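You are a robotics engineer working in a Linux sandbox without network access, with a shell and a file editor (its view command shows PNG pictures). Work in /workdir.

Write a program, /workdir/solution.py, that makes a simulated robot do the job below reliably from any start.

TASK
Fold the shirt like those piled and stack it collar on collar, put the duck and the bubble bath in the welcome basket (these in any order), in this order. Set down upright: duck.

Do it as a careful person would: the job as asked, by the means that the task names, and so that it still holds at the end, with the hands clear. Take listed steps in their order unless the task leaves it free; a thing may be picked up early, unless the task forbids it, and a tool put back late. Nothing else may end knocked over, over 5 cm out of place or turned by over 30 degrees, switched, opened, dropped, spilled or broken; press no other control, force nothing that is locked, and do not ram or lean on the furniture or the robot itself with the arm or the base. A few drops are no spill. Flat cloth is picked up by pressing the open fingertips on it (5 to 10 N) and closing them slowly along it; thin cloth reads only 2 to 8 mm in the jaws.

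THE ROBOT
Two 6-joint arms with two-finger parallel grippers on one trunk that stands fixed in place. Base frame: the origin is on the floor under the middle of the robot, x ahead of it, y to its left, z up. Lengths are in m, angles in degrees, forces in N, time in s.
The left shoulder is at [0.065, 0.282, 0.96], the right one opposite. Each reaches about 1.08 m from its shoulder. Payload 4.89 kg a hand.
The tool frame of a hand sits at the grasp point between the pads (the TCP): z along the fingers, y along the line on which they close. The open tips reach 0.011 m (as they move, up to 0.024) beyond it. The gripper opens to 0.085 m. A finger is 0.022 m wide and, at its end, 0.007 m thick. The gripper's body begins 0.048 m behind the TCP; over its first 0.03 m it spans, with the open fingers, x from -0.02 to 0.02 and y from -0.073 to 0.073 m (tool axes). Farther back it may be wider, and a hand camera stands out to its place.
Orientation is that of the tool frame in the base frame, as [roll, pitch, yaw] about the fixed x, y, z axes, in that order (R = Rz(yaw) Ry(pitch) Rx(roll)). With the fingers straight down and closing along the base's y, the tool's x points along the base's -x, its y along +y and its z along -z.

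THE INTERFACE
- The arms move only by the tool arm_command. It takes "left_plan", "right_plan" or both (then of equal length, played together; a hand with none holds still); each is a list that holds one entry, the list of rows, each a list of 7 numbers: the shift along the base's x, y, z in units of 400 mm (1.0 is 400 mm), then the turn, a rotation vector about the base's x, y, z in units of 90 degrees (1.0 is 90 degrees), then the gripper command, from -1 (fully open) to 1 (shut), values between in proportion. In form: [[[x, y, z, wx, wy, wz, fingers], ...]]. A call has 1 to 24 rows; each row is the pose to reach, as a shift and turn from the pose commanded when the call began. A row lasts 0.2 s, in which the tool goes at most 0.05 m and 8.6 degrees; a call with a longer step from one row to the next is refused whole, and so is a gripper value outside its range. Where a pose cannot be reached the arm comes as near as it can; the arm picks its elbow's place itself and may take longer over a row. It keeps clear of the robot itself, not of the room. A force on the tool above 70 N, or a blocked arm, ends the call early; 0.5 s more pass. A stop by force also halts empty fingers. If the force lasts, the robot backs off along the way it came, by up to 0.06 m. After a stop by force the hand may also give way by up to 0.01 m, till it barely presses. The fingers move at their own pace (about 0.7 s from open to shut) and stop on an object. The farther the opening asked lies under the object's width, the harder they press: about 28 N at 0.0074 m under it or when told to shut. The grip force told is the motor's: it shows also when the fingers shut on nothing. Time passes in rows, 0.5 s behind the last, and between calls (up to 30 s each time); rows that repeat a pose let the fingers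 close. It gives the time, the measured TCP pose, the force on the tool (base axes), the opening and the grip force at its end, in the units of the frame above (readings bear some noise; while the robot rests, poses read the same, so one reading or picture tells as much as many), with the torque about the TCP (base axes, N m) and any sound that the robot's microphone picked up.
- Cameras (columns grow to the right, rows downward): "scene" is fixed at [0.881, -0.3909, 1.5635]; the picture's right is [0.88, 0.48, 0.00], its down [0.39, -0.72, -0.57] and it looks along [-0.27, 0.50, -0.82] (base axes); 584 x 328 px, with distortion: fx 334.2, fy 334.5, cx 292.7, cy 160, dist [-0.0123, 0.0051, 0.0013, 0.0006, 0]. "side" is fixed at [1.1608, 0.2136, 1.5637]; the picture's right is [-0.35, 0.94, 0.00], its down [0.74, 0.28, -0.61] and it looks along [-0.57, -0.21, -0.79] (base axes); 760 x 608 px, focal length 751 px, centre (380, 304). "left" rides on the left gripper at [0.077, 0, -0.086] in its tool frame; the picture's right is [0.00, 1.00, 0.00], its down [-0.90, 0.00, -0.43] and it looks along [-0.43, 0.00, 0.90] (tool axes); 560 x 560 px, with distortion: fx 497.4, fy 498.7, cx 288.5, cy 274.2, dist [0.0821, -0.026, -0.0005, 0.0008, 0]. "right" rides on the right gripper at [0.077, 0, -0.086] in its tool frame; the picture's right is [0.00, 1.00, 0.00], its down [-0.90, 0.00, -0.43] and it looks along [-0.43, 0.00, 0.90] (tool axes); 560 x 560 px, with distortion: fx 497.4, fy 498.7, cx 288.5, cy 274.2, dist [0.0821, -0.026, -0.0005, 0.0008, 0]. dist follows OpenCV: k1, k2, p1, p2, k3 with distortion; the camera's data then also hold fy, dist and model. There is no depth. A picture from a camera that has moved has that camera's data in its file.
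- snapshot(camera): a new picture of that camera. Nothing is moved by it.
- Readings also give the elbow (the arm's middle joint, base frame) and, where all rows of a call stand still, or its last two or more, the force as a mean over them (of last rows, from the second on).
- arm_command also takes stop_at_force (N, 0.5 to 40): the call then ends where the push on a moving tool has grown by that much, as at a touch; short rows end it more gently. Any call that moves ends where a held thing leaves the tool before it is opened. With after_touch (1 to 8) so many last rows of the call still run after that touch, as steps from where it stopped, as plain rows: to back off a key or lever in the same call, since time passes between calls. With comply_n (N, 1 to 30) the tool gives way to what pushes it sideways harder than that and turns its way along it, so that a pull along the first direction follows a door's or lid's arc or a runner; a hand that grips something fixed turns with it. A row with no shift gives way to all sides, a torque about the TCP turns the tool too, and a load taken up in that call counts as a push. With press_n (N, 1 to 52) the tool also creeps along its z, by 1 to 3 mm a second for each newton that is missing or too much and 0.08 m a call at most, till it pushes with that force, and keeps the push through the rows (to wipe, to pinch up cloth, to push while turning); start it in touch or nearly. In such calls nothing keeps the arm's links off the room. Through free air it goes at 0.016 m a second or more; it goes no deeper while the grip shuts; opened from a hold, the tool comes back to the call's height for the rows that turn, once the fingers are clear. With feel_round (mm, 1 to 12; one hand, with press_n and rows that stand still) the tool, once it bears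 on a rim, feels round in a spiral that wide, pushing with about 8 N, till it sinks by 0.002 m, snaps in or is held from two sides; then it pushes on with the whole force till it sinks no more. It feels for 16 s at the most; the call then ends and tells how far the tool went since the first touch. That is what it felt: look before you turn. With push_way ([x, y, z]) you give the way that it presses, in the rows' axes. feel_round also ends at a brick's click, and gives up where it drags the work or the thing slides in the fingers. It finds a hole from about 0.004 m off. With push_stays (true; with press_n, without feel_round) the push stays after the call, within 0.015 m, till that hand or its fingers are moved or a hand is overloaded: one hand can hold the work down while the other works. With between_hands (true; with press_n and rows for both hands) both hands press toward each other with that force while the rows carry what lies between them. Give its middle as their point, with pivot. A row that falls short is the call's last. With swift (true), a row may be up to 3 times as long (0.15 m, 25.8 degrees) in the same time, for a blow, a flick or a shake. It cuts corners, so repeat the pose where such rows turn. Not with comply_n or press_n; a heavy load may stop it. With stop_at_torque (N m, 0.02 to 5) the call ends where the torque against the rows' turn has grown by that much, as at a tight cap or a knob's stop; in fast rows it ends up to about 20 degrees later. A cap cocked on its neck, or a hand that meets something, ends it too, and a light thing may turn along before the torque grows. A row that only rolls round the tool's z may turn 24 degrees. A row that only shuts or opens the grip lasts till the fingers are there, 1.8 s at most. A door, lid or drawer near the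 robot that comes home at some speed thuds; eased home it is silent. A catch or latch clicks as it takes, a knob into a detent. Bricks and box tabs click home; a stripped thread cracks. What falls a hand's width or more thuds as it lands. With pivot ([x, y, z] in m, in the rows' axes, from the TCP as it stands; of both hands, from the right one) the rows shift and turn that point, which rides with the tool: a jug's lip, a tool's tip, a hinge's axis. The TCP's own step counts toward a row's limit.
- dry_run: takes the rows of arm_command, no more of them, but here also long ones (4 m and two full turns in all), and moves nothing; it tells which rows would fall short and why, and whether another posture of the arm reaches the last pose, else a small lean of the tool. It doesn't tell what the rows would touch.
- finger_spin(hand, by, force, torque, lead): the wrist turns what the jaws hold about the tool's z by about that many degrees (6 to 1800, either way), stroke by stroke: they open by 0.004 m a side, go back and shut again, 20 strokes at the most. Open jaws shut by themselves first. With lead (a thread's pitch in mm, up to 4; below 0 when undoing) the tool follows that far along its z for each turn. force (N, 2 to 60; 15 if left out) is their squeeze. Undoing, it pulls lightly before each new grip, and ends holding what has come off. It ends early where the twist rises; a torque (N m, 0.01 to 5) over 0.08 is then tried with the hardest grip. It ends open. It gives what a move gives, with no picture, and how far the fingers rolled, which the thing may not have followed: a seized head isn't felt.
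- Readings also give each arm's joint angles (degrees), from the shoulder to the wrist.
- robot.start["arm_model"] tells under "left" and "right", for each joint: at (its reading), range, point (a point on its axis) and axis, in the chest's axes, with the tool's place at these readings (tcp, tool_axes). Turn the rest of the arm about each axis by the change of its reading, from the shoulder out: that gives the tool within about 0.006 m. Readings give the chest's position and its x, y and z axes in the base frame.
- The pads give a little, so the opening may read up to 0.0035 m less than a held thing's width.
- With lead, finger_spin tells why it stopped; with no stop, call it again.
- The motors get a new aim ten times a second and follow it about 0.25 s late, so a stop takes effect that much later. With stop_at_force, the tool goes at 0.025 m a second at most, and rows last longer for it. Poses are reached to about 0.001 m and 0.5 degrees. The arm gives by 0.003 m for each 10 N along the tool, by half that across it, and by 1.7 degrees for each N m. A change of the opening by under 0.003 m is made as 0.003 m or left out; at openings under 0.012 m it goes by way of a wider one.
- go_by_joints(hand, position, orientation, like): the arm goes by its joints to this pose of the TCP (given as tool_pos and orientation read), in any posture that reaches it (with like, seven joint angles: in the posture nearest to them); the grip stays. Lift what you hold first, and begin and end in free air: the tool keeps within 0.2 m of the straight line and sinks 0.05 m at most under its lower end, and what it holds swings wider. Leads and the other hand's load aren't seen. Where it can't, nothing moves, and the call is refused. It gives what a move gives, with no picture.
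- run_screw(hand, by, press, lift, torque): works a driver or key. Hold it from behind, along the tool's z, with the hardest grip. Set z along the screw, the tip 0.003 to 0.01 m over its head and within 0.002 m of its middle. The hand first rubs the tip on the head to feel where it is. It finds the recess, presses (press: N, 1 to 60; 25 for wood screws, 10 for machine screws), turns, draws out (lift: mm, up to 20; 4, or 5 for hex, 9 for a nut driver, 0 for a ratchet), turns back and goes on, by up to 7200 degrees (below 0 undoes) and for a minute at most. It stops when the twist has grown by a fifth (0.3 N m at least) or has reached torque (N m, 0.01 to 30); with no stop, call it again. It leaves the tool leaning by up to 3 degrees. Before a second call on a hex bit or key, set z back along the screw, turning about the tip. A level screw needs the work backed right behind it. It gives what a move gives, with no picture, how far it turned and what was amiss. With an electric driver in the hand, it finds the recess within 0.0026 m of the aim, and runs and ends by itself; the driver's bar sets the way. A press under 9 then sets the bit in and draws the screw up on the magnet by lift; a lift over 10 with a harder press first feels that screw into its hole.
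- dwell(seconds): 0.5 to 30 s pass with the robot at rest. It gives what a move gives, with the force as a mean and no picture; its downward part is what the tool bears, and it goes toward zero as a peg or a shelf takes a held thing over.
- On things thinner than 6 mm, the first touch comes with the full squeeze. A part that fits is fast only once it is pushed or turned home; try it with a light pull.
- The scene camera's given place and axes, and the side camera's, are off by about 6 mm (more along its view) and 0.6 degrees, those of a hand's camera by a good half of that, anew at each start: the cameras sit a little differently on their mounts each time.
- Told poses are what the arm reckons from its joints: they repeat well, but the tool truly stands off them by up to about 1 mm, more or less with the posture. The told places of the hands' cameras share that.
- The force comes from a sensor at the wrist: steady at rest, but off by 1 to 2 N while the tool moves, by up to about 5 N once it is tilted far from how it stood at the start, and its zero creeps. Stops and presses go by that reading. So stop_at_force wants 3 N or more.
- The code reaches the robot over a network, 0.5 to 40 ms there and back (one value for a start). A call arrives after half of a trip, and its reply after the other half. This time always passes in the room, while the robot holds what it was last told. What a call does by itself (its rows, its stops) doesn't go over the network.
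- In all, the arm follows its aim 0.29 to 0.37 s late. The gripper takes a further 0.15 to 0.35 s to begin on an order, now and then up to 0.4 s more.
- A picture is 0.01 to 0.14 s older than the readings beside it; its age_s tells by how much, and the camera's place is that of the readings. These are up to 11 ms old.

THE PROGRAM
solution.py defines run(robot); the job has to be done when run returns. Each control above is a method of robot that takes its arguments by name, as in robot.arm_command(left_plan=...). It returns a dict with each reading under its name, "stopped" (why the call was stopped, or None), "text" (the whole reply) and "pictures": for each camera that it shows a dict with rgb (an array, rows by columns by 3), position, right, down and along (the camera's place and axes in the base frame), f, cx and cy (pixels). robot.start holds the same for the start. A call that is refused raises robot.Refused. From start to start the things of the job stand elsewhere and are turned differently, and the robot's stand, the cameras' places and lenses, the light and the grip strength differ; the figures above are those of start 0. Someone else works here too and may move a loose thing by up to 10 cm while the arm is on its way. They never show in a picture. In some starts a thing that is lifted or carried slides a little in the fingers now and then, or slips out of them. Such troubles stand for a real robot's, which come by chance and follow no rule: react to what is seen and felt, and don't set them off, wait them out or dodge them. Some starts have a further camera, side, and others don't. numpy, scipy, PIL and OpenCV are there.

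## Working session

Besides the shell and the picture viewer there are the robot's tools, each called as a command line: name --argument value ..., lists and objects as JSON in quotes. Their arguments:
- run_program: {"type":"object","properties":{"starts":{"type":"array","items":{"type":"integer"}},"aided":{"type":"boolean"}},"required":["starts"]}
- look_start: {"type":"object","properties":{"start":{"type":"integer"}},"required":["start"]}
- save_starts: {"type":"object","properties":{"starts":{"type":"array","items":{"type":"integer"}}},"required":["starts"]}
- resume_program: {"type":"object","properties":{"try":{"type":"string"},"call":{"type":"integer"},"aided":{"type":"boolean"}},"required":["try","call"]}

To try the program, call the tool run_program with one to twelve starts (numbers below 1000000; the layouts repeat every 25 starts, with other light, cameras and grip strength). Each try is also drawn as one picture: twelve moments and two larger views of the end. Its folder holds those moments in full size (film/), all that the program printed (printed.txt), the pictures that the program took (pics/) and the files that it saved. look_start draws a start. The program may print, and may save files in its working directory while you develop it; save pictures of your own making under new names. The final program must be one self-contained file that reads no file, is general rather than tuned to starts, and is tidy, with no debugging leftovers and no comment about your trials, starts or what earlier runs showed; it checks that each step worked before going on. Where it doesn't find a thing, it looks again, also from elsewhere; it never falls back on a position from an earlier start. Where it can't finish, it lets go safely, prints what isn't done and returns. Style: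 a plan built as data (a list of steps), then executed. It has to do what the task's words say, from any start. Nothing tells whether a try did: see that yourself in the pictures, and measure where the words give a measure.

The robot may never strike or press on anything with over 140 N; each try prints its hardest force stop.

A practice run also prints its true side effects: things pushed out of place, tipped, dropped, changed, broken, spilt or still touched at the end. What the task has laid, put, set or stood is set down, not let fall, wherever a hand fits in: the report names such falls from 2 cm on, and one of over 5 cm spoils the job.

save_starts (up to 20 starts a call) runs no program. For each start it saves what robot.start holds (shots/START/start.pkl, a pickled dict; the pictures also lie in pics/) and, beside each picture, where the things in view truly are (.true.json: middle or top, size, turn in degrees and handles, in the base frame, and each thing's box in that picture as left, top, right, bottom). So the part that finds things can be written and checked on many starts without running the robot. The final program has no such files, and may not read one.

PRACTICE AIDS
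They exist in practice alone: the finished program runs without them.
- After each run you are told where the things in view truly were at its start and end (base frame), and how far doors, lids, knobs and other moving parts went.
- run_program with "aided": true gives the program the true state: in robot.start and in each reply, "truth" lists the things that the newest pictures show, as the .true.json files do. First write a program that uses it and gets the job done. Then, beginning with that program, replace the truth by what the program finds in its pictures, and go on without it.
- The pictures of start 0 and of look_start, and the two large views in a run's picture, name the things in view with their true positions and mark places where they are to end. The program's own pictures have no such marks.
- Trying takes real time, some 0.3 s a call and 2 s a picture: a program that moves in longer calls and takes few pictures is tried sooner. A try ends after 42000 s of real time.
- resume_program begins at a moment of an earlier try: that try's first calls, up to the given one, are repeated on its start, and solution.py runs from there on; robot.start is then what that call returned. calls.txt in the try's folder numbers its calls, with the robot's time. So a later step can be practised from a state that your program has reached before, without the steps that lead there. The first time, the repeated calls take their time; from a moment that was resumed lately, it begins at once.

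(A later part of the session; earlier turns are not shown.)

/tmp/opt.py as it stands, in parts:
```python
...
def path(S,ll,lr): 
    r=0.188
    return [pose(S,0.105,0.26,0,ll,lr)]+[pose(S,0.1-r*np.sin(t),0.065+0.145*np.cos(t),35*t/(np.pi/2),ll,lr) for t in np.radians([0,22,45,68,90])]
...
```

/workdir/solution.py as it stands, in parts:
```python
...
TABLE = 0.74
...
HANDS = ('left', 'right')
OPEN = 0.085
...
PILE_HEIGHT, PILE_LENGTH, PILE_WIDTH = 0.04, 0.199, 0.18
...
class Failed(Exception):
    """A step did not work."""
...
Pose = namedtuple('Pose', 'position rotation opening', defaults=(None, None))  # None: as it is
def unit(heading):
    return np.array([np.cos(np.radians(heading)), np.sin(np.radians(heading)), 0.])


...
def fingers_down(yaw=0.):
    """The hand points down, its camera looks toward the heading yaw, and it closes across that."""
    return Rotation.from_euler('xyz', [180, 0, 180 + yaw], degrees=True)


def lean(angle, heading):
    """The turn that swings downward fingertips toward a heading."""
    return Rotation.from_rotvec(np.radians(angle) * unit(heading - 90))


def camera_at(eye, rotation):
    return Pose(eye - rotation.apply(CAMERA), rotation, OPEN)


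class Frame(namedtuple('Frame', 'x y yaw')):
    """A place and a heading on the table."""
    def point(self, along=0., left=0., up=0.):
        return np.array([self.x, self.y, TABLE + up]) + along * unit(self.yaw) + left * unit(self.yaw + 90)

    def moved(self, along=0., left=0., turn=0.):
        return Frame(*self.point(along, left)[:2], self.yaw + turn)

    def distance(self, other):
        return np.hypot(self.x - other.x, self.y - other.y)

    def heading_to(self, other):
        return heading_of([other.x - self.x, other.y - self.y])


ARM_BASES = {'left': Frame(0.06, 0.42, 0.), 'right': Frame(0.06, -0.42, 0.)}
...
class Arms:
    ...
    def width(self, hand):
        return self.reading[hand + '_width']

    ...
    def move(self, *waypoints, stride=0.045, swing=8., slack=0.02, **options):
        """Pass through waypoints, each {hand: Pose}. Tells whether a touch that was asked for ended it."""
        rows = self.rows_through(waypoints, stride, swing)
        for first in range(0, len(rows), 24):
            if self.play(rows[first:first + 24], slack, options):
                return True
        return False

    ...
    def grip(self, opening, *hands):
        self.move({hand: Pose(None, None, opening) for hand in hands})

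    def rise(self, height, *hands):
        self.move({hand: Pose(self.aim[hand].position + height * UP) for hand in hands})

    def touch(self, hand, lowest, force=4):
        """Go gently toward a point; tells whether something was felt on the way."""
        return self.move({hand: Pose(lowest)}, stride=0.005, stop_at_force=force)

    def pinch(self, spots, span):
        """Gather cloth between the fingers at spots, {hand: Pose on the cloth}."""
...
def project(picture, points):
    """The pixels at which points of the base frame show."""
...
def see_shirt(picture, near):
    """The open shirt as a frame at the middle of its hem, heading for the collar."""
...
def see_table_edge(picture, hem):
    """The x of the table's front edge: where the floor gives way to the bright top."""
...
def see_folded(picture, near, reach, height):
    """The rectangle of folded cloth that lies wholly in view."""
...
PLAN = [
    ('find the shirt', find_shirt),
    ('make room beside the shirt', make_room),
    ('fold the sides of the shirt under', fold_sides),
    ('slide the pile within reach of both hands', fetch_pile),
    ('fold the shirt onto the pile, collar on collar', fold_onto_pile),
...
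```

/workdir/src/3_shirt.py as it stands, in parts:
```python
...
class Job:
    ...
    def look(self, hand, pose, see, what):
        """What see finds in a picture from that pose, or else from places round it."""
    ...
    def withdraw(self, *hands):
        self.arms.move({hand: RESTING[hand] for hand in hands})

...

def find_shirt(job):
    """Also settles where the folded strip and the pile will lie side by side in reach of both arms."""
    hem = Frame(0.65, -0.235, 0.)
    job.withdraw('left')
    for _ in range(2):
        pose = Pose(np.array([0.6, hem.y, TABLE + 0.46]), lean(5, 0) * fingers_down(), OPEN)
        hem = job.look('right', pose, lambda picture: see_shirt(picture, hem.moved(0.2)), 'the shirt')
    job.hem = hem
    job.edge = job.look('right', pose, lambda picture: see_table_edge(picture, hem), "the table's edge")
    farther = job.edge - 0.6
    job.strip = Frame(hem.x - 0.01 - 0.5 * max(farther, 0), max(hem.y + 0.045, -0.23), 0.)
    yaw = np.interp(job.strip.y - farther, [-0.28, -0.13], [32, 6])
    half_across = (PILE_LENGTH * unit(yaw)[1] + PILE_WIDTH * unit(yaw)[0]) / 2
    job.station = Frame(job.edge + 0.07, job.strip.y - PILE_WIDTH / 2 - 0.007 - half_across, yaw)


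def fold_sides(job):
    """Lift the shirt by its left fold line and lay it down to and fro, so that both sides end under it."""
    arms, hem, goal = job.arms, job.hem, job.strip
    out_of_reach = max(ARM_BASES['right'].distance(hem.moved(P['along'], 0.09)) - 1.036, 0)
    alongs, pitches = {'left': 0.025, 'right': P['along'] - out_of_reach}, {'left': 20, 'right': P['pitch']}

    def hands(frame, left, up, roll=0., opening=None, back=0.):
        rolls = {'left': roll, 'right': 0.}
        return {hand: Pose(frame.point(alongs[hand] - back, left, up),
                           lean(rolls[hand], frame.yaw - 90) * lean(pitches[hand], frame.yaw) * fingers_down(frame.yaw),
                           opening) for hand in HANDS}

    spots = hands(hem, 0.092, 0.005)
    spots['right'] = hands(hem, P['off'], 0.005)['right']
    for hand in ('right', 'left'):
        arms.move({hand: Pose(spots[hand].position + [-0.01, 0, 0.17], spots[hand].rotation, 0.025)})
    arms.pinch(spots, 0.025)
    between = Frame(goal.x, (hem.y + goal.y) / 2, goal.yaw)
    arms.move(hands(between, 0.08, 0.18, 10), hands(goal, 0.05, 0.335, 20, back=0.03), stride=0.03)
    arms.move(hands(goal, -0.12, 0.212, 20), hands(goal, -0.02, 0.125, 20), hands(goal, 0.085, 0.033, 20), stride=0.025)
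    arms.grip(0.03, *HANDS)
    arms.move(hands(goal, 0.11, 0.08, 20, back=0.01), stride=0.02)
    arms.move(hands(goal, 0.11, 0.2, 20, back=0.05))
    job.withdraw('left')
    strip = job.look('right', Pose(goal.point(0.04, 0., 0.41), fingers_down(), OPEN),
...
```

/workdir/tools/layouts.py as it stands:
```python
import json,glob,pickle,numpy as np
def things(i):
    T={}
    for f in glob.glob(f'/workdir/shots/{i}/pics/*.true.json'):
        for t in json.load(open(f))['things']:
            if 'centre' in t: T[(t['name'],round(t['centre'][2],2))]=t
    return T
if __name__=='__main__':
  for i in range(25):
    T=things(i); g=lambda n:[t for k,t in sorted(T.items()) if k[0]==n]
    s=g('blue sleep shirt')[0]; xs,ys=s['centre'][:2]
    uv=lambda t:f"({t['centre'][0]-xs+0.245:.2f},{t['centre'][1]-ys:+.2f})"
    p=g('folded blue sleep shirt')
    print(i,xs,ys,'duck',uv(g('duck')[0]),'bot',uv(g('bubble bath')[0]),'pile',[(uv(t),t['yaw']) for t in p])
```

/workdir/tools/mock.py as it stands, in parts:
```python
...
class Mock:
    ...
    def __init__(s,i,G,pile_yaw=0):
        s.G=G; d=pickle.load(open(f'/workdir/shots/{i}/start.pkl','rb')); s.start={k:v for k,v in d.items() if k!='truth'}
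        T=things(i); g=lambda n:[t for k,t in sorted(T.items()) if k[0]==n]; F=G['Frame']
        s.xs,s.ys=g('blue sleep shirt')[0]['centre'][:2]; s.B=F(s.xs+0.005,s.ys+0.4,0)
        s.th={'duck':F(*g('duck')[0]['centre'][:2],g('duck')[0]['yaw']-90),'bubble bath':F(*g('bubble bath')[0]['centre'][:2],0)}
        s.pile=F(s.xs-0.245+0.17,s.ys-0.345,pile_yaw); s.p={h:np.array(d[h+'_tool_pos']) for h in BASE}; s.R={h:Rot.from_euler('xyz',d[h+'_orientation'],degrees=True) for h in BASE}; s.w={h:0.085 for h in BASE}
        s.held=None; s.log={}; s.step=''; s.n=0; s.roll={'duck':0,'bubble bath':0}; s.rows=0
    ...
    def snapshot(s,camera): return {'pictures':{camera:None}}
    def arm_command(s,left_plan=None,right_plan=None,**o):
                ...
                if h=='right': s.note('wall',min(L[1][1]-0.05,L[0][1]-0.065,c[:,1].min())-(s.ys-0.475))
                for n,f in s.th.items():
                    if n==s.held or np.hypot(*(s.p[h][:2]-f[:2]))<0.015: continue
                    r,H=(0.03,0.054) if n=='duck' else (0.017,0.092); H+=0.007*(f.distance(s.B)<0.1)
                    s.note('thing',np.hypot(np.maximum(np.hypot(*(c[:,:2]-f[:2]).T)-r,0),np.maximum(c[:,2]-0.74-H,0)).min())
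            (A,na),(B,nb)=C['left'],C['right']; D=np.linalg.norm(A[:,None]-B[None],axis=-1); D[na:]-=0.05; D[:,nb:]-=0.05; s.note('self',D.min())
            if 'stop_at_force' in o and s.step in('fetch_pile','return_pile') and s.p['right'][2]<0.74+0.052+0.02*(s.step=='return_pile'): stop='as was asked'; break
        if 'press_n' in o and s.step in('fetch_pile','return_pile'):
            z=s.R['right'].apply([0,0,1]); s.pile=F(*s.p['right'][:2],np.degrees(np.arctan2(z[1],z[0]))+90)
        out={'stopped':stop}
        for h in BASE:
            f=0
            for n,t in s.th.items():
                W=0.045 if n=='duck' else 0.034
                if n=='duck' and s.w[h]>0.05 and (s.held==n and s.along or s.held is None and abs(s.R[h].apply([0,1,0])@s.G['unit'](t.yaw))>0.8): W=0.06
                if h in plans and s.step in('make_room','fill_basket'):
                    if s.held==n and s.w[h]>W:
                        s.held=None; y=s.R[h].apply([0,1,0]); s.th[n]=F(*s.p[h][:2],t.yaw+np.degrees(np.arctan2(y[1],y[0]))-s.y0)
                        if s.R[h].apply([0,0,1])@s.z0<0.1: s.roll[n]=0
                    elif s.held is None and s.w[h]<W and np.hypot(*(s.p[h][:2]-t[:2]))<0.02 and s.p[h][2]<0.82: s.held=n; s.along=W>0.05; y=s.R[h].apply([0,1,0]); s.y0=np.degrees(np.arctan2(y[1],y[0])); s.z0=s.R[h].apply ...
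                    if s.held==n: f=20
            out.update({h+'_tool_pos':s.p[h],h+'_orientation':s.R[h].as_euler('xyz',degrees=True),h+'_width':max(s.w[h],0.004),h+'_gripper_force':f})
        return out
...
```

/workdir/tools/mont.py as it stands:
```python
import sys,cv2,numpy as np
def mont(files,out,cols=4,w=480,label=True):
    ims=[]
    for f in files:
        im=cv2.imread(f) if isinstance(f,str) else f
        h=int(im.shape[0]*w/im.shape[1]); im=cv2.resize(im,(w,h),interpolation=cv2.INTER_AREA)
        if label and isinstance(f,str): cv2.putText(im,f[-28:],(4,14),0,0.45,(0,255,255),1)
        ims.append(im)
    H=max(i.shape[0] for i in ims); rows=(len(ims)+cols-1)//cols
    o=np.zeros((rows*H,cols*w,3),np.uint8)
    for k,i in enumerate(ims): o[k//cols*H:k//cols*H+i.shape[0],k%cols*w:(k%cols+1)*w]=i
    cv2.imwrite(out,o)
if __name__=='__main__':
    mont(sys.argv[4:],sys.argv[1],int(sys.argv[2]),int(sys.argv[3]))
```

View /workdir/v/a.png

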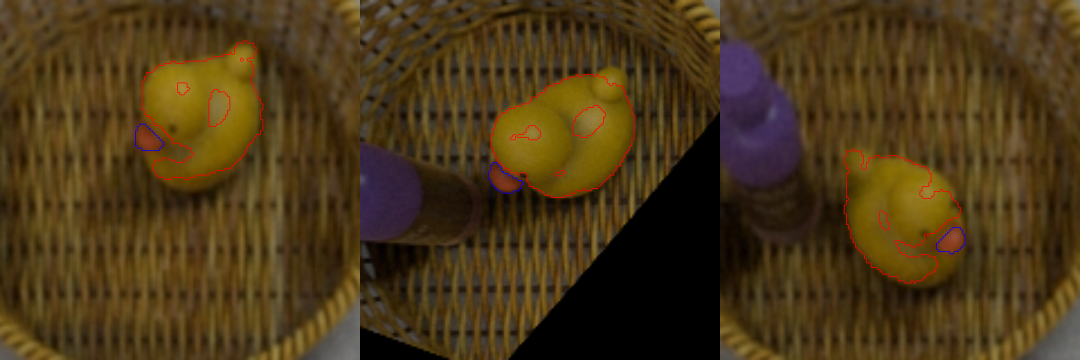

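```bash
cd /workdir && python3 - <<'E'
p='src/3_shirt.py'; s=open(p).read()
a=s.index("def find_shirt")
s=s[:a]+'''def find_shirt(job):
    """Also settles where the folded strip and the pile will lie side by side in reach of both arms."""
    hem = Frame(0.65, -0.235, 0.)
    job.withdraw('left')
    for _ in range(2):
        pose = Pose(np.array([0.6, hem.y, TABLE + 0.46]), lean(5, 0) * fingers_down(), OPEN)
        hem = job.look('right', pose, lambda picture: see_shirt(picture, hem.moved(0.2)), 'the shirt')
    job.hem = hem
    job.edge = job.look('right', pose, lambda picture: see_table_edge(picture, hem), "the table's edge")
    farther = job.edge - 0.6
    job.strip = Frame(hem.x - 0.01 - 0.5 * max(farther, 0), max(hem.y + 0.045, -0.228 + 0.4 * (hem.y + 0.34)), 0.)
    yaw = np.interp(job.strip.y - farther, [-0.275, -0.13], [33, 10])
    half_across = (PILE_LENGTH * unit(yaw)[1] + PILE_WIDTH * unit(yaw)[0]) / 2
    job.station = Frame(job.edge + 0.067, job.strip.y - PILE_WIDTH / 2 - 0.007 - half_across, yaw)


def fold_sides(job):
    """Lift the shirt by its left fold line and lay it down to and fro, so that both sides end under it."""
    arms, hem, goal = job.arms, job.hem, job.strip
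    out_of_reach = max(ARM_BASES['right'].distance(hem.moved(P['along'], 0.09)) - 1.036, 0)
    alongs, pitches = {'left': 0.025, 'right': P['along'] - out_of_reach}, {'left': 20, 'right': P['pitch']}

    def hands(frame, left, up, roll=0., back=0.):
        rolls = {'left': roll, 'right': 0.}
        return {hand: Pose(frame.point(alongs[hand] - back, left, up),
                           lean(rolls[hand], frame.yaw - 90) * lean(pitches[hand], frame.yaw) * fingers_down(frame.yaw))
                for hand in HANDS}

    spots = hands(hem, P['offL'], 0.005)
    spots['right'] = hands(hem, P['offR'], 0.005)['right']
    for hand in ('right', 'left'):
        arms.move({hand: Pose(spots[hand].position + [-0.01, 0, 0.17], spots[hand].rotation, 0.025)})
    arms.pinch(spots, 0.025)
    between = Frame(goal.x, (hem.y + goal.y) / 2, goal.yaw)
    arms.move(hands(between, 0.08, 0.18, 10), hands(goal, 0.05, 0.335, 20, back=0.03), stride=0.03)
    turn = hands(goal, -0.12, P['hL'], 20)
    turn['right'] = hands(goal, -0.12, P['hR'], 20)['right']
    arms.move(turn, hands(goal, -0.02, 0.125, 20), hands(goal, P['land'], 0.033, 20), stride=0.025)
    arms.grip(0.03, *HANDS)
    arms.move(hands(goal, P['land'] + 0.025, 0.08, 20, back=0.01), stride=0.02)
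    arms.move(hands(goal, 0.11, 0.2, 20, back=0.05))
    job.withdraw('left')
    strip = job.look('right', Pose(goal.point(0.04, 0., 0.41), fingers_down(), OPEN),
                     lambda picture: see_folded(picture, goal.moved(0.2), 0.27, 0.008), 'the half-folded shirt')
    TRUTH(job, 'strip', strip)
    if abs(strip.width - PILE_WIDTH) > 0.03 or strip.length < 1.8 * PILE_LENGTH:
        raise Failed('the sides did not fold under')
    job.strip = strip.centre.moved(-strip.length / 2)


def look_at_pile(job, near, height):
    """The outline of the pile, seen by a hand that leans so that its arm keeps off the wall beyond."""
    for _ in range(3):
        pose = camera_at(Frame(near.x - 0.08, near.y + 0.08, 0.).point(up=0.4),
                         lean(15, -90) * lean(-8, 0) * fingers_down())
        pile = job.look('right', pose, lambda picture: see_folded(picture, near, 0.24, height), 'the pile')
        if pile.centre.distance(near) < 0.04:
            break
        near = pile.centre
    TRUTH(job, 'pile' if height < 0.045 else 'stack', pile)
    return pile


def slide_pile(job, goal, height, lag, tolerance):
    """Press the open fingertips on the pile and slide it; they overshoot by the share by which it lags."""
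    arms = job.arms

    def hand(frame, up):
        return {'right': Pose(frame.point(up=up), lean(25, frame.yaw - 90) * fingers_down(frame.yaw + 90), OPEN)}

    for _ in range(4):
        pile = job.pile
        turn = goal.yaw - pile.yaw
        aim = Frame(*goal.point()[:2] + 0.004 * unit(pile.heading_to(goal))[:2], goal.yaw + lag * (turn + 6 * np.sign(turn)))
        arms.move(hand(pile, height + 0.1), hand(pile, height + 0.035))
        if not arms.touch('right', pile.point(up=height - 0.025), force=3):
            raise Failed('the pile was not felt')
        up = arms.aim['right'].position[2] - TABLE
        arms.move(*[hand(pile, up)] * 4, hand(aim, up), stride=0.02, swing=4, slack=0.04, press_n=P['press'], push_way=[0, 0, -1])
        arms.rise(0.08, 'right')
        LOG('aim', aim=aim, goal=goal)
        job.pile = look_at_pile(job, goal, height - 0.01).centre
        if job.pile.distance(goal) < tolerance[0] and abs(job.pile.yaw - goal.yaw) < tolerance[1]:
            return
    raise Failed('the pile does not slide into place')


def fetch_pile(job):
    job.pile = job.home = look_at_pile(job, Frame(job.edge + 0.19, job.hem.y - 0.325, 0.), PILE_HEIGHT - 0.01).centre
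    slide_pile(job, job.station, PILE_HEIGHT, 0.2, (0.009, 3.1))


def fold_onto_pile(job):
    """Lift the strip by its middle, so that it hangs folded, and lay it on the pile, collar end first."""
    arms, pile = job.arms, job.pile
    middle = job.strip.moved(P['m'])

    def hands(frame, along, up, pitch=0., part=1., spread=P['spread']):
        sides, rolls = {'left': 1, 'right': -1}, {'left': P['roll'] + part * (P['roll2'] - P['roll']), 'right': P['rr'] * part}
        return {hand: Pose(frame.point(along, sides[hand] * (P['g'] + spread), up),
                           lean(pitch, frame.yaw) * lean(rolls[hand], frame.yaw - 90) * fingers_down(frame.yaw + 90))
                for hand in HANDS}

    arms.move(hands(middle, -0.06, 0.2, part=0, spread=0.04), hands(middle, -0.01, 0.12, part=0))
    arms.pinch(hands(middle, 0., 0.01, part=0, spread=0.), P['w'])
    LOG('w', w=[arms.width(hand) for hand in HANDS])
    arc = [hands(pile, 0.095 - (0.095 - P['end']) * np.sin(angle), PILE_HEIGHT + 0.025 + 0.145 * np.cos(angle), P['ep'] * angle / (np.pi / 2))
           for angle in np.linspace(0, np.pi / 2, 5)]
    arms.move(hands(middle, 0., 0.12, part=0.5), hands(middle, -0.02, 0.26), hands(pile, 0.105, 0.26), *arc,
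              stride=P['st'], swing=P['st'] * 170, swift=P['st'] > 0.05)
    LOG('f', f=[arms.reading[hand + '_ft_force'] for hand in HANDS])
    arms.grip(0.035, *HANDS)
    arms.move(hands(pile, -0.115, PILE_HEIGHT + 0.065, 30, spread=0.01), hands(pile, -0.11, 0.22, 25, spread=0.01), stride=0.03)
    job.withdraw('left')
    stack = look_at_pile(job, pile, PILE_HEIGHT + 0.015)
    if stack.length > PILE_LENGTH + 0.04 or stack.width > PILE_WIDTH + 0.04:
        raise Failed('the shirt does not lie square on the pile')


def return_pile(job):
    slide_pile(job, job.home, PILE_HEIGHT + 0.02, 0., (0.025, 12))
    job.withdraw('right')
'''
open(p,'w').write(s)
E
cat > src/9_dev.py <<'E'

import json, os, glob
P = dict(along=0.355, pitch=38, offL=0.086, offR=0.083, hL=0.2, hR=0.208, land=0.08, m=0.185, g=0.068, roll=30, roll2=46, rr=5, w=0.05, spread=0.002,
         end=-0.088, ep=35, st=0.045, press=6, steps=5)
def LOG(tag, **k):
    if DEV: open('log.jsonl', 'a').write(json.dumps(dict(tag=tag, **k), default=lambda v: np.asarray(v).tolist()) + '\n')
DEV = False
def TRUTH(job, tag, R):
    if not DEV: return
    r = job.arms.robot.snapshot(camera='right'); T = r.get('truth', []); p = r['pictures']['right']
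    slabs = sorted([t for t in T if t['name'].startswith('folded')], key=lambda t: -t['centre'][2])
    LOG(tag, seen=[*R.centre, R.length, R.width], slabs=[[*t['centre'][:2], t['yaw'] + 90] for t in slabs], shirt=[t for t in T if t['name'] == 'blue sleep shirt'])
    if tag == 'pile': return
    F, reach, h, box = (R.centre, 0.21, 0.01, (0.195, 0.09)) if tag == 'strip' else (getattr(job, 'F', R.centre), 0.14, 0.055, (0.0995, 0.09))
    if tag == 'stack' and slabs: F = Frame(*slabs[0]['centre'][:2], slabs[0]['yaw'] + 90)
    st = np.linspace(reach, -reach, 400); im = cv2.remap(np.asarray(p['rgb']), project(p, F.point(st[:, None, None], st[None, :, None], h)).astype(np.float32), None, 1)
    im = np.clip(im * (170 / np.percentile(im, 90)), 0, 255).astype(np.uint8)[:, :, ::-1].copy(); a, l = (int(200 * b / reach) for b in box)
    cv2.rectangle(im, (200 - l, 200 - a), (200 + l, 200 + a), (0, 255, 255), 1); cv2.imwrite(f'dev_{tag}{len(glob.glob(f"dev_{tag}*"))}.png', im)
_run = run
def run(robot):
    global DEV
    DEV = True; v = {}
    for f in sorted(glob.glob('/workdir/q/*.todo')):
        try: os.rename(f, f[:-5] + '.done')
        except OSError: continue
        v = eval(open(f[:-5] + '.done').read()); break
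    P.update(v); LOG('P', v=v); del PLAN[P['steps']:]
    _run(robot)
E
cat > tools/rep.py <<'E'
import sys,glob,json,os; sys.path.insert(0,'/workdir/tools')
import numpy as np,cv2
from mont import mont
def loc(F,p): d=np.array(p[:2])-F[:2]; c,s=np.cos(np.radians(F[2])),np.sin(np.radians(F[2])); return np.array([c*d[0]+s*d[1],-s*d[0]+c*d[1]])*1000
fmt=lambda v:'%d,%d'%tuple(np.round(v))
mode=sys.argv[1]; ims=[]
for r in sorted(sum([glob.glob(f'runs/{a}*') for a in sys.argv[2:]],[])):
    if not os.path.exists(r+'/log.jsonl'): print(r,'no log'); continue
    Lg=[json.loads(l) for l in open(r+'/log.jsonl')]; g=lambda t:[e for e in Lg if e['tag']==t]; o=[r[5:].replace('_start',':'),str(g('P')[0]['v']).replace("'",'').replace(' ','')]
    if 'p' in mode:
        for e in Lg:
            if e['tag']=='aim': o.append('>(%.3f %.3f %.0f/%.0f)'%(*e['aim'],e['goal'][2]))
            if e['tag'] in('pile','stack'): S=e['slabs']; o.append('(%.3f %.3f %.0f)'%tuple(e['seen'][:3])+('b'+fmt(loc(S[0],S[1])) if len(S)>1 else ''))
    if 'n' in mode:
        for e in g('strip')[-1:]: o.append('strip %.0f'%(1000*e['seen'][4]))
        for e in g('w')[-1:]: o.append('w'+fmt(np.array(e['w'])*1000))
        for e in g('stack')[-1:]:
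            o.append('seen %.0fx%.0f'%(1000*e['seen'][3],1000*e['seen'][4]))
            if e['slabs'] and e['shirt']:
                F=e['slabs'][0]; t=e['shirt'][0]; C=sorted([loc(F,c) for c in t['corners']],key=lambda c:(c[0]<0,c[1]<0)); H=[loc(F,c) for c in t['own_corners']]
                o+=['C',*map(fmt,C),'neck',fmt(loc(F,t['neck'])),'hem',fmt(H[0]),fmt(H[1]),'top %.0f'%(1000*t['top_z']-780)]
    txt=open(r+'/printed.txt').read(); o+=[l for l in txt.splitlines() if l.startswith(('Could','Another','Traceback'))]
    print(*o)
    for tag in ('strip',)*('s' in mode)+('stack',)*('i' in mode):
        f=sorted(glob.glob(r+f'/dev_{tag}*.png')); 
        for x in (f if 'a' in mode and tag=='stack' else f[-1:]) or [None]:
            im=cv2.imread(x) if x else np.zeros((400,400,3),np.uint8); cv2.putText(im,o[0],(4,22),0,0.7,(0,0,255),2); ims.append(im)
if ims: mont(ims,'v/a.png',4 if len(ims)<=8 else 6,300 if len(ims)<=8 else 250)
E
cat tools/q.sh; OMP_NUM_THREADS=1 python3 tools/mock.py "[1,6,3,15,16,7,0,8,10,20,21]"; cat src/*.py > solution.py
```

```text
#!/bin/bash
rm -f /workdir/q/*; i=10; for v in "$@"; do echo "dict($v)" > /workdir/q/$i.todo; i=$((i+1)); donemultiprocessing.pool.RemoteTraceback: 
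"""
Traceback (most recent call last):
  File "/workdir/tools/mock.py", line 65, in trial
    m.step=st.__name__; m.n=0; st(job)
                               ~~^^^^^
  File "<string>", line 519, in fold_onto_pile
KeyError: 'left_ft_force'
"""

The above exception was the direct cause of the following exception:

Traceback (most recent call last):
  File "/workdir/tools/mock.py", line 71, in <module>
    for l in Pool().starmap(trial,[(i,(-20,20)[i%2]) for i in (eval(sys.argv[1]) if len(sys.argv)>1 else range(25))]): print(l)
             ~~~~~~~~~~~~~~^^^^^^^^^^^^^^^^^^^^^^^^^^^^^^^^^^^^^^^^^^^^^^^^^^^^^^^^^^^^^^^^^^^^^^^^^^^^^^^^^^^^^^^^^^
KeyError: 'left_ft_force'
```

```bash
cd /workdir && sed -i "s/h+'_gripper_force':f}/h+'_gripper_force':f,h+'_ft_force':0}/; s/np.degrees(np.arctan2(z\[1\],z\[0\]))+90)/(lambda y:s.pile.yaw+np.sign(y-s.pile.yaw)*max(abs(y-s.pile.yaw)-1.2,0)\/1.2)(np.degrees(np.arctan2(z[1],z[0]))+90))/; s/s.xs-0.245+0.17,s.ys-0.345/s.xs-0.245+0.17+0.08*(i%3==0),s.ys-0.345/; s/(-20,20)\[i%2\]/(-25,35)[i%2]/" tools/mock.py; OMP_NUM_THREADS=1 python3 tools/mock.py; cat src/*.py > solution.py; tools/q.sh "" "" "w=0.075" "st=0.1" "g=0.076" "roll=30,roll2=46,spread=-0.002" "w=0.075,g=0.076" "st=0.1,g=0.076"
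```

```text
0 (0.845 -0.185) [0.045, -0.353, 12.617] dL dL bL  rows 523 
1 (0.895 -0.335) [0.113, -0.455, 33.0] dL bL  rows 511 
2 (0.895 -0.335) [0.113, -0.455, 33.0] bL bL dL  rows 570 basket 10@fill_basket:24
3 (0.895 -0.235) [0.053, -0.411, 27.226] bL bL dL  rows 562 basket 8@fill_basket:24 reachr -2@fetch_pile:2
4 (0.845 -0.185) [0.045, -0.353, 12.617] bL bL dL  rows 532 basket 8@fill_basket:24
5 (0.895 -0.235) [0.053, -0.411, 27.226] dL dL bL  rows 545 
6 (0.895 -0.285) [0.083, -0.434, 30.399] dL dL bL  rows 554 reachr -4@fetch_pile:2
7 (0.845 -0.135) [0.045, -0.299, 10.0] dL dL bL  rows 528 
8 (0.845 -0.235) [0.053, -0.403, 19.295] bL dL bL  rows 524 
9 (0.895 -0.235) [0.053, -0.411, 27.226] bR dL bL  rows 576 reachr -2@fetch_pile:2
10 (0.845 -0.285) [0.083, -0.427, 22.468] dL bL  rows 480 
11 (0.895 -0.285) [0.083, -0.434, 30.399] dL dL bL  rows 552 
12 (0.845 -0.185) [0.045, -0.353, 12.617] bL dL  rows 471 basket 8@fill_basket:24
13 (0.895 -0.335) [0.113, -0.455, 33.0] bL dL bL  rows 564 
14 (0.845 -0.185) [0.045, -0.353, 12.617] bL dL bL  rows 515 
15 (0.895 -0.185) [0.045, -0.363, 20.548] bL dL  rows 485 basket 2@fill_basket:19 reachr -1@return_pile:5
16 (0.895 -0.135) [0.045, -0.303, 12.617] dL bL  rows 463 self 21@fold_sides:3 reachr 6@fold_sides:5
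17 (0.895 -0.285) [0.083, -0.434, 30.399] bL dL bL  rows 549 
18 (0.845 -0.185) [0.045, -0.353, 12.617] dL bL  rows 467 
19 (0.845 -0.185) [0.045, -0.353, 12.617] dL bL  rows 469 
20 (0.845 -0.335) [0.113, -0.45, 25.64] dL bL  rows 497 
21 (0.895 -0.285) [0.083, -0.434, 30.399] dR dL bL  rows 586 reachr -4@fetch_pile:2
22 (0.845 -0.285) [0.083, -0.427, 22.468] bR dL bL  rows 558 
23 (0.895 -0.285) [0.083, -0.434, 30.399] dL bL  rows 498 
24 (0.895 -0.285) [0.083, -0.434, 30.399] bR dL bL  rows 577 reachr -4@fetch_pile:2
```

run_program --starts '[1001,1010,1012,1015,1018,1019,1020,1023]' --aided true

```text
start 1001: the program ran to its end; ended at 137 s after 76 calls; force stops 0; side effects: shirt pile was pushed out of place; picture: runs/026_start1001/film.png
truly, at the start (base frame, m): blue sleep shirt middle [0.895, -0.335, 0.742], its own corners (two of the hem, then the upper outer ends) [[0.685, -0.191, 0.742], [0.695, -0.492, 0.743], [1.004, -0.561, 0.743], [0.988, -0.101, 0.743]], the middle of its top edge [1.075, -0.329, 0.742], 100% lying open; duck middle [0.736, 0.114, 0.767], turned -62.0 degrees; welcome basket top [0.9, 0.065, 0.747], turned 0.0 degrees; bubble bath middle [0.719, 0.004, 0.786], turned 97.0 degrees
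truly, at the end (base frame, m): blue sleep shirt middle [0.714, -0.46, 0.794], its own corners (two of the hem, then the upper outer ends) [[0.737, -0.347, 0.793], [0.809, -0.453, 0.785], [0.754, -0.409, 0.797], [0.764, -0.456, 0.798]], the middle of its top edge [0.791, -0.404, 0.782], 29% lying open; duck middle [0.736, 0.114, 0.767], turned -62.0 degrees; welcome basket top [0.9, 0.065, 0.747], turned 0.0 degrees; bubble bath middle [0.724, 0.026, 0.786], turned 52.0 degrees; folded blue sleep shirt middle [0.714, -0.453, 0.77], turned -55.0 degrees; folded blue sleep shirt middle [0.723, -0.461, 0.75], turned -58.0 degrees
survey [([0.732, 0.114, 210.0], 0, 0.0), ([0.713, 0.003, 0.0], 0, 0.0)]
survey [([0.731, 0.114, 210.0], 0, 0.0), ([0.72, 0.026, 0.0], 0, 0.0)]
The shirt is on its pile; the duck and the bubble bath stand in the basket.

start 1010: the program ran to its end; ended at 96 s after 50 calls; force stops 0; side effects: shirt pile was pushed out of place; picture: runs/026_start1010/film.png
truly, at the start (base frame, m): blue sleep shirt middle [0.845, -0.285, 0.742], its own corners (two of the hem, then the upper outer ends) [[0.635, -0.141, 0.742], [0.645, -0.442, 0.743], [0.954, -0.511, 0.743], [0.938, -0.051, 0.743]], the middle of its top edge [1.025, -0.279, 0.742], 100% lying open; duck middle [0.683, 0.184, 0.767], turned 112.0 degrees; welcome basket top [0.85, 0.115, 0.747], turned 0.0 degrees; bubble bath middle [0.68, 0.038, 0.786], turned 104.0 degrees; welcome basket middle [0.85, 0.115, 0.775], turned 0.0 degrees
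truly, at the end (base frame, m): blue sleep shirt middle [0.653, -0.441, 0.794], its own corners (two of the hem, then the upper outer ends) [[0.701, -0.395, 0.782], [0.739, -0.476, 0.787], [0.699, -0.41, 0.785], [0.715, -0.454, 0.791]], the middle of its top edge [0.754, -0.402, 0.782], 31% lying open; duck middle [0.683, 0.184, 0.767], turned 112.0 degrees; welcome basket top [0.85, 0.115, 0.747], turned 0.0 degrees; bubble bath middle [0.68, 0.038, 0.786], turned 104.0 degrees; folded blue sleep shirt middle [0.675, -0.427, 0.77], turned -71.0 degrees; folded blue sleep shirt middle [0.682, -0.428, 0.75], turned -74.0 degrees
survey [([0.683, 0.18, 20.0], 0, 0.0), ([0.681, 0.036, 0.0], 0, 0.0)]
The shirt is on its pile; the duck and the bubble bath stand in the basket.

start 1012: the program ran to its end; ended at 54 s after 29 calls; force stops 0; side effects: none; picture: runs/026_start1012/film.png
truly, at the start (base frame, m): blue sleep shirt middle [0.845, -0.185, 0.742], its own corners (two of the hem, then the upper outer ends) [[0.635, -0.041, 0.742], [0.645, -0.342, 0.743], [0.954, -0.411, 0.743], [0.938, 0.049, 0.743]], the middle of its top edge [1.025, -0.179, 0.742], 100% lying open; duck middle [0.663, 0.242, 0.767], turned 98.0 degrees; welcome basket top [0.85, 0.215, 0.747], turned 0.0 degrees; bubble bath middle [0.642, 0.161, 0.786], turned 108.0 degrees; welcome basket middle [0.85, 0.215, 0.775], turned 0.0 degrees
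truly, at the end (base frame, m): blue sleep shirt middle [0.864, -0.158, 0.745], its own corners (two of the hem, then the upper outer ends) [[0.674, -0.007, 0.742], [0.667, -0.302, 0.742], [0.977, -0.367, 0.742], [0.97, 0.015, 0.741]], the middle of its top edge [1.041, -0.133, 0.742], 90% lying open; duck middle [0.663, 0.242, 0.767], turned 98.0 degrees; welcome basket top [0.85, 0.215, 0.747], turned 0.0 degrees; bubble bath middle [0.642, 0.161, 0.786], turned 108.0 degrees
survey [([0.663, 0.243, 10.0], 0, 0.0), ([0.644, 0.161, 0.0], 0, 0.0)]
Could not fold the sides of the shirt under: stopped in row 5 (left hand): the held thing left the tool; the commanded pose is now the measured one.
Not done: fold the sides of the shirt under; slide the pile within reach of both hands; fold the shirt onto the pile, collar on collar.

start 1015: the program ran to its end; ended at 91 s after 50 calls; force stops 0; side effects: shirt pile was pushed out of place; picture: runs/026_start1015/film.png
truly, at the start (base frame, m): blue sleep shirt middle [0.895, -0.185, 0.742], its own corners (two of the hem, then the upper outer ends) [[0.685, -0.041, 0.742], [0.695, -0.342, 0.743], [1.004, -0.411, 0.743], [0.988, 0.049, 0.743]], the middle of its top edge [1.075, -0.179, 0.742], 100% lying open; duck middle [0.745, 0.24, 0.767], turned 178.0 degrees; welcome basket top [0.9, 0.215, 0.747], turned 0.0 degrees; bubble bath middle [0.721, 0.131, 0.786], turned 128.0 degrees; welcome basket middle [0.9, 0.215, 0.775], turned 0.0 degrees
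truly, at the end (base frame, m): blue sleep shirt middle [0.707, -0.372, 0.795], its own corners (two of the hem, then the upper outer ends) [[0.764, -0.318, 0.795], [0.796, -0.394, 0.789], [0.759, -0.345, 0.787], [0.759, -0.391, 0.807]], the middle of its top edge [0.797, -0.337, 0.782], 29% lying open; duck middle [0.745, 0.24, 0.767], turned 178.0 degrees; welcome basket top [0.9, 0.215, 0.747], turned 0.0 degrees; bubble bath middle [0.721, 0.131, 0.786], turned 128.0 degrees; folded blue sleep shirt middle [0.718, -0.367, 0.77], turned -71.0 degrees; folded blue sleep shirt middle [0.725, -0.368, 0.75], turned -74.0 degrees
survey [([0.736, 0.24, 90.0], 0, 0.0), ([0.712, 0.133, 0.0], 0, 0.0)]
The shirt is on its pile; the duck and the bubble bath stand in the basket.

start 1018: the program ran to its end; ended at 91 s after 50 calls; force stops 0; side effects: shirt pile was pushed out of place; picture: runs/026_start1018/film.png
truly, at the start (base frame, m): blue sleep shirt middle [0.845, -0.185, 0.742], its own corners (two of the hem, then the upper outer ends) [[0.635, -0.041, 0.742], [0.645, -0.342, 0.743], [0.954, -0.411, 0.743], [0.938, 0.049, 0.743]], the middle of its top edge [1.025, -0.179, 0.742], 100% lying open; duck middle [0.683, 0.263, 0.767], turned 123.0 degrees; welcome basket top [0.85, 0.215, 0.747], turned 0.0 degrees; bubble bath middle [0.689, 0.096, 0.786], turned -93.0 degrees; welcome basket middle [0.85, 0.215, 0.775], turned 0.0 degrees
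truly, at the end (base frame, m): blue sleep shirt middle [0.643, -0.364, 0.793], its own corners (two of the hem, then the upper outer ends) [[0.708, -0.3, 0.79], [0.724, -0.404, 0.787], [0.696, -0.34, 0.786], [0.694, -0.389, 0.793]], the middle of its top edge [0.746, -0.338, 0.782], 31% lying open; duck middle [0.683, 0.263, 0.767], turned 123.0 degrees; welcome basket top [0.85, 0.215, 0.747], turned 0.0 degrees; bubble bath middle [0.689, 0.096, 0.786], turned -93.0 degrees; folded blue sleep shirt middle [0.675, -0.356, 0.77], turned -80.0 degrees; folded blue sleep shirt middle [0.683, -0.359, 0.75], turned -82.0 degrees
survey [([0.678, 0.259, 30.0], 0, 0.0), ([0.686, 0.094, 0.0], 0, 0.0)]
The shirt is on its pile; the duck and the bubble bath stand in the basket.

start 1019: the program ran to its end; ended at 104 s after 55 calls; force stops 0; side effects: shirt pile was pushed out of place; picture: runs/026_start1019/film.png
truly, at the start (base frame, m): blue sleep shirt middle [0.845, -0.185, 0.742], its own corners (two of the hem, then the upper outer ends) [[0.635, -0.041, 0.742], [0.645, -0.342, 0.743], [0.954, -0.411, 0.743], [0.938, 0.049, 0.743]], the middle of its top edge [1.025, -0.179, 0.742], 100% lying open; duck middle [0.694, 0.272, 0.767], turned 102.0 degrees; welcome basket top [0.85, 0.215, 0.747], turned 0.0 degrees; bubble bath middle [0.656, 0.198, 0.786], turned 6.0 degrees; welcome basket middle [0.85, 0.215, 0.775], turned 0.0 degrees
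truly, at the end (base frame, m): blue sleep shirt middle [0.657, -0.359, 0.794], its own corners (two of the hem, then the upper outer ends) [[0.71, -0.298, 0.792], [0.739, -0.401, 0.795], [0.722, -0.341, 0.789], [0.71, -0.37, 0.795]], the middle of its top edge [0.755, -0.333, 0.782], 30% lying open; duck middle [0.694, 0.272, 0.767], turned 102.0 degrees; welcome basket top [0.85, 0.215, 0.747], turned 0.0 degrees; bubble bath middle [0.656, 0.198, 0.786], turned 6.0 degrees; folded blue sleep shirt middle [0.686, -0.35, 0.77], turned -76.0 degrees; folded blue sleep shirt middle [0.694, -0.352, 0.75], turned -78.0 degrees
survey [([0.695, 0.273, 10.0], 0, 0.0), ([0.657, 0.199, 0.0], 0, 0.0)]
The shirt is on its pile; the duck and the bubble bath stand in the basket.

start 1020: the program ran to its end; ended at 109 s after 57 calls; force stops 0; side effects: shirt pile was pushed out of place; picture: runs/026_start1020/film.png
truly, at the start (base frame, m): blue sleep shirt middle [0.845, -0.335, 0.742], its own corners (two of the hem, then the upper outer ends) [[0.635, -0.191, 0.742], [0.645, -0.492, 0.743], [0.954, -0.561, 0.743], [0.938, -0.101, 0.743]], the middle of its top edge [1.025, -0.329, 0.742], 100% lying open; duck middle [0.663, 0.153, 0.767], turned -59.0 degrees; welcome basket top [0.85, 0.065, 0.747], turned 0.0 degrees; bubble bath middle [0.688, 0.037, 0.786], turned 165.0 degrees; welcome basket middle [0.85, 0.065, 0.775], turned 0.0 degrees; folded blue sleep shirt middle [0.764, -0.682, 0.77], turned -90.0 degrees; folded blue sleep shirt middle [0.771, -0.688, 0.75], turned -92.0 degrees
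truly, at the end (base frame, m): blue sleep shirt middle [0.656, -0.453, 0.794], its own corners (two of the hem, then the upper outer ends) [[0.687, -0.368, 0.783], [0.751, -0.461, 0.785], [0.713, -0.421, 0.782], [0.72, -0.447, 0.792]], the middle of its top edge [0.74, -0.392, 0.782], 32% lying open; duck middle [0.663, 0.153, 0.767], turned -59.0 degrees; welcome basket top [0.85, 0.065, 0.747], turned 0.0 degrees; bubble bath middle [0.688, 0.037, 0.786], turned 165.0 degrees; folded blue sleep shirt middle [0.654, -0.431, 0.77], turned -56.0 degrees; folded blue sleep shirt middle [0.688, -0.456, 0.75], turned -62.0 degrees
survey [([0.669, 0.156, 210.0], 0, 0.0), ([0.692, 0.038, 0.0], 0, 0.0)]
The shirt is on its pile; the duck and the bubble bath stand in the basket.

start 1023: the program ran to its end; ended at 109 s after 57 calls; force stops 0; side effects: shirt pile was pushed out of place; picture: runs/026_start1023/film.png
truly, at the start (base frame, m): blue sleep shirt middle [0.895, -0.285, 0.742], its own corners (two of the hem, then the upper outer ends) [[0.685, -0.141, 0.742], [0.695, -0.442, 0.743], [1.004, -0.511, 0.743], [0.988, -0.051, 0.743]], the middle of its top edge [1.075, -0.279, 0.742], 100% lying open; duck middle [0.725, 0.205, 0.767], turned -166.0 degrees; welcome basket top [0.9, 0.115, 0.747], turned 0.0 degrees; bubble bath middle [0.732, 0.123, 0.786], turned -94.0 degrees
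truly, at the end (base frame, m): blue sleep shirt middle [0.692, -0.449, 0.792], its own corners (two of the hem, then the upper outer ends) [[0.737, -0.365, 0.789], [0.781, -0.449, 0.786], [0.725, -0.402, 0.785], [0.748, -0.463, 0.795]], the middle of its top edge [0.783, -0.393, 0.782], 29% lying open; duck middle [0.725, 0.205, 0.767], turned -166.0 degrees; welcome basket top [0.9, 0.115, 0.747], turned 0.0 degrees; bubble bath middle [0.732, 0.123, 0.786], turned -94.0 degrees; folded blue sleep shirt middle [0.723, -0.42, 0.77], turned -55.0 degrees; folded blue sleep shirt middle [0.731, -0.427, 0.75], turned -58.0 degrees
survey [([0.725, 0.209, 100.0], 0, 0.0), ([0.732, 0.128, 0.0], 0, 0.0)]
The shirt is on its pile; the duck and the bubble bath stand in the basket.
```

```bash
cd /workdir && python3 tools/rep.py ni 026; python3 tools/rep.py p 026 | cut -c1-230
```

```text
026:1001 {roll:30,roll2:46,spread:-0.002} strip 177 w6,8 seen 198x189 C 81,87 99,-87 -88,66 -82,-83 neck 91,-4 hem 80,74 78,-54 top 37
026:1010 {st:0.1} strip 174 w8,7 seen 207x197 C 79,82 66,-108 -109,81 -113,-88 neck 83,-2 hem 35,22 45,-67 top 35
026:1012 {} Could not fold the sides of the shirt under: stopped in row 5 (left hand): the held thing left the tool; the commanded pose is now the measured one.
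026:1015 {g:0.076} strip 172 w7,6 seen 196x192 C 81,88 76,-91 -93,83 -98,-84 neck 84,3 hem 59,31 65,-51 top 37
026:1018 {w:0.075,g:0.076} strip 175 w7,8 seen 209x190 C 64,91 69,-89 -122,80 -118,-87 neck 73,5 hem 42,49 40,-56 top 34
026:1019 {} strip 170 w7,6 seen 199x192 C 59,92 66,-94 -114,77 -117,-83 neck 71,0 hem 36,45 39,-62 top 38
026:1020 {st:0.1,g:0.076} strip 170 w8,8 seen 199x208 C 80,80 65,-128 -86,68 -98,-94 neck 93,-16 hem 63,34 64,-79 top 40
026:1023 {w:0.075} strip 170 w8,8 seen 213x190 C 54,79 45,-99 -116,75 -128,-78 neck 65,-12 hem 43,37 31,-57 top 36
026:1001 {roll:30,roll2:46,spread:-0.002} (0.791 -0.654 8)b7,-3 >(0.716 -0.451 39/33) (0.724 -0.465 27)b6,-6 >(0.715 -0.451 35/33) (0.717 -0.454 33)b3,-9 (0.721 -0.456 40)b3,-12
026:1010 {st:0.1} (0.751 -0.631 18)b6,-3 >(0.657 -0.425 23/22) (0.660 -0.434 19)b7,-4 (0.659 -0.442 19)b6,-3
026:1012 {} Could not fold the sides of the shirt under: stopped in row 5 (left hand): the held thing left the tool; the commanded pose is now the measured one.
026:1015 {g:0.076} (0.831 -0.544 0)b7,-6 >(0.711 -0.360 25/20) (0.716 -0.368 18)b6,-3 (0.715 -0.373 20)b6,-3
026:1018 {w:0.075,g:0.076} (0.763 -0.511 0)b6,-6 >(0.657 -0.349 15/11) (0.663 -0.357 9)b7,-4 (0.651 -0.362 13)b7,-4
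026:1019 {} (0.765 -0.509 0)b7,-6 >(0.664 -0.351 16/13) (0.669 -0.356 13)b7,-4 (0.667 -0.361 14)b7,-4
026:1020 {st:0.1,g:0.076} (0.763 -0.683 0)b7,-6 >(0.665 -0.447 32/26) (0.679 -0.462 26)b17,-36 >(0.664 -0.448 26/26) (0.666 -0.452 26)b17,-38 (0.662 -0.447 33)b14,-40
026:1023 {w:0.075} (0.858 -0.634 -18)b3,-7 >(0.710 -0.430 40/30) (0.724 -0.435 28)b6,-6 >(0.708 -0.432 31/30) (0.709 -0.431 30)b6,-8 (0.705 -0.434 32)b3,-10
```

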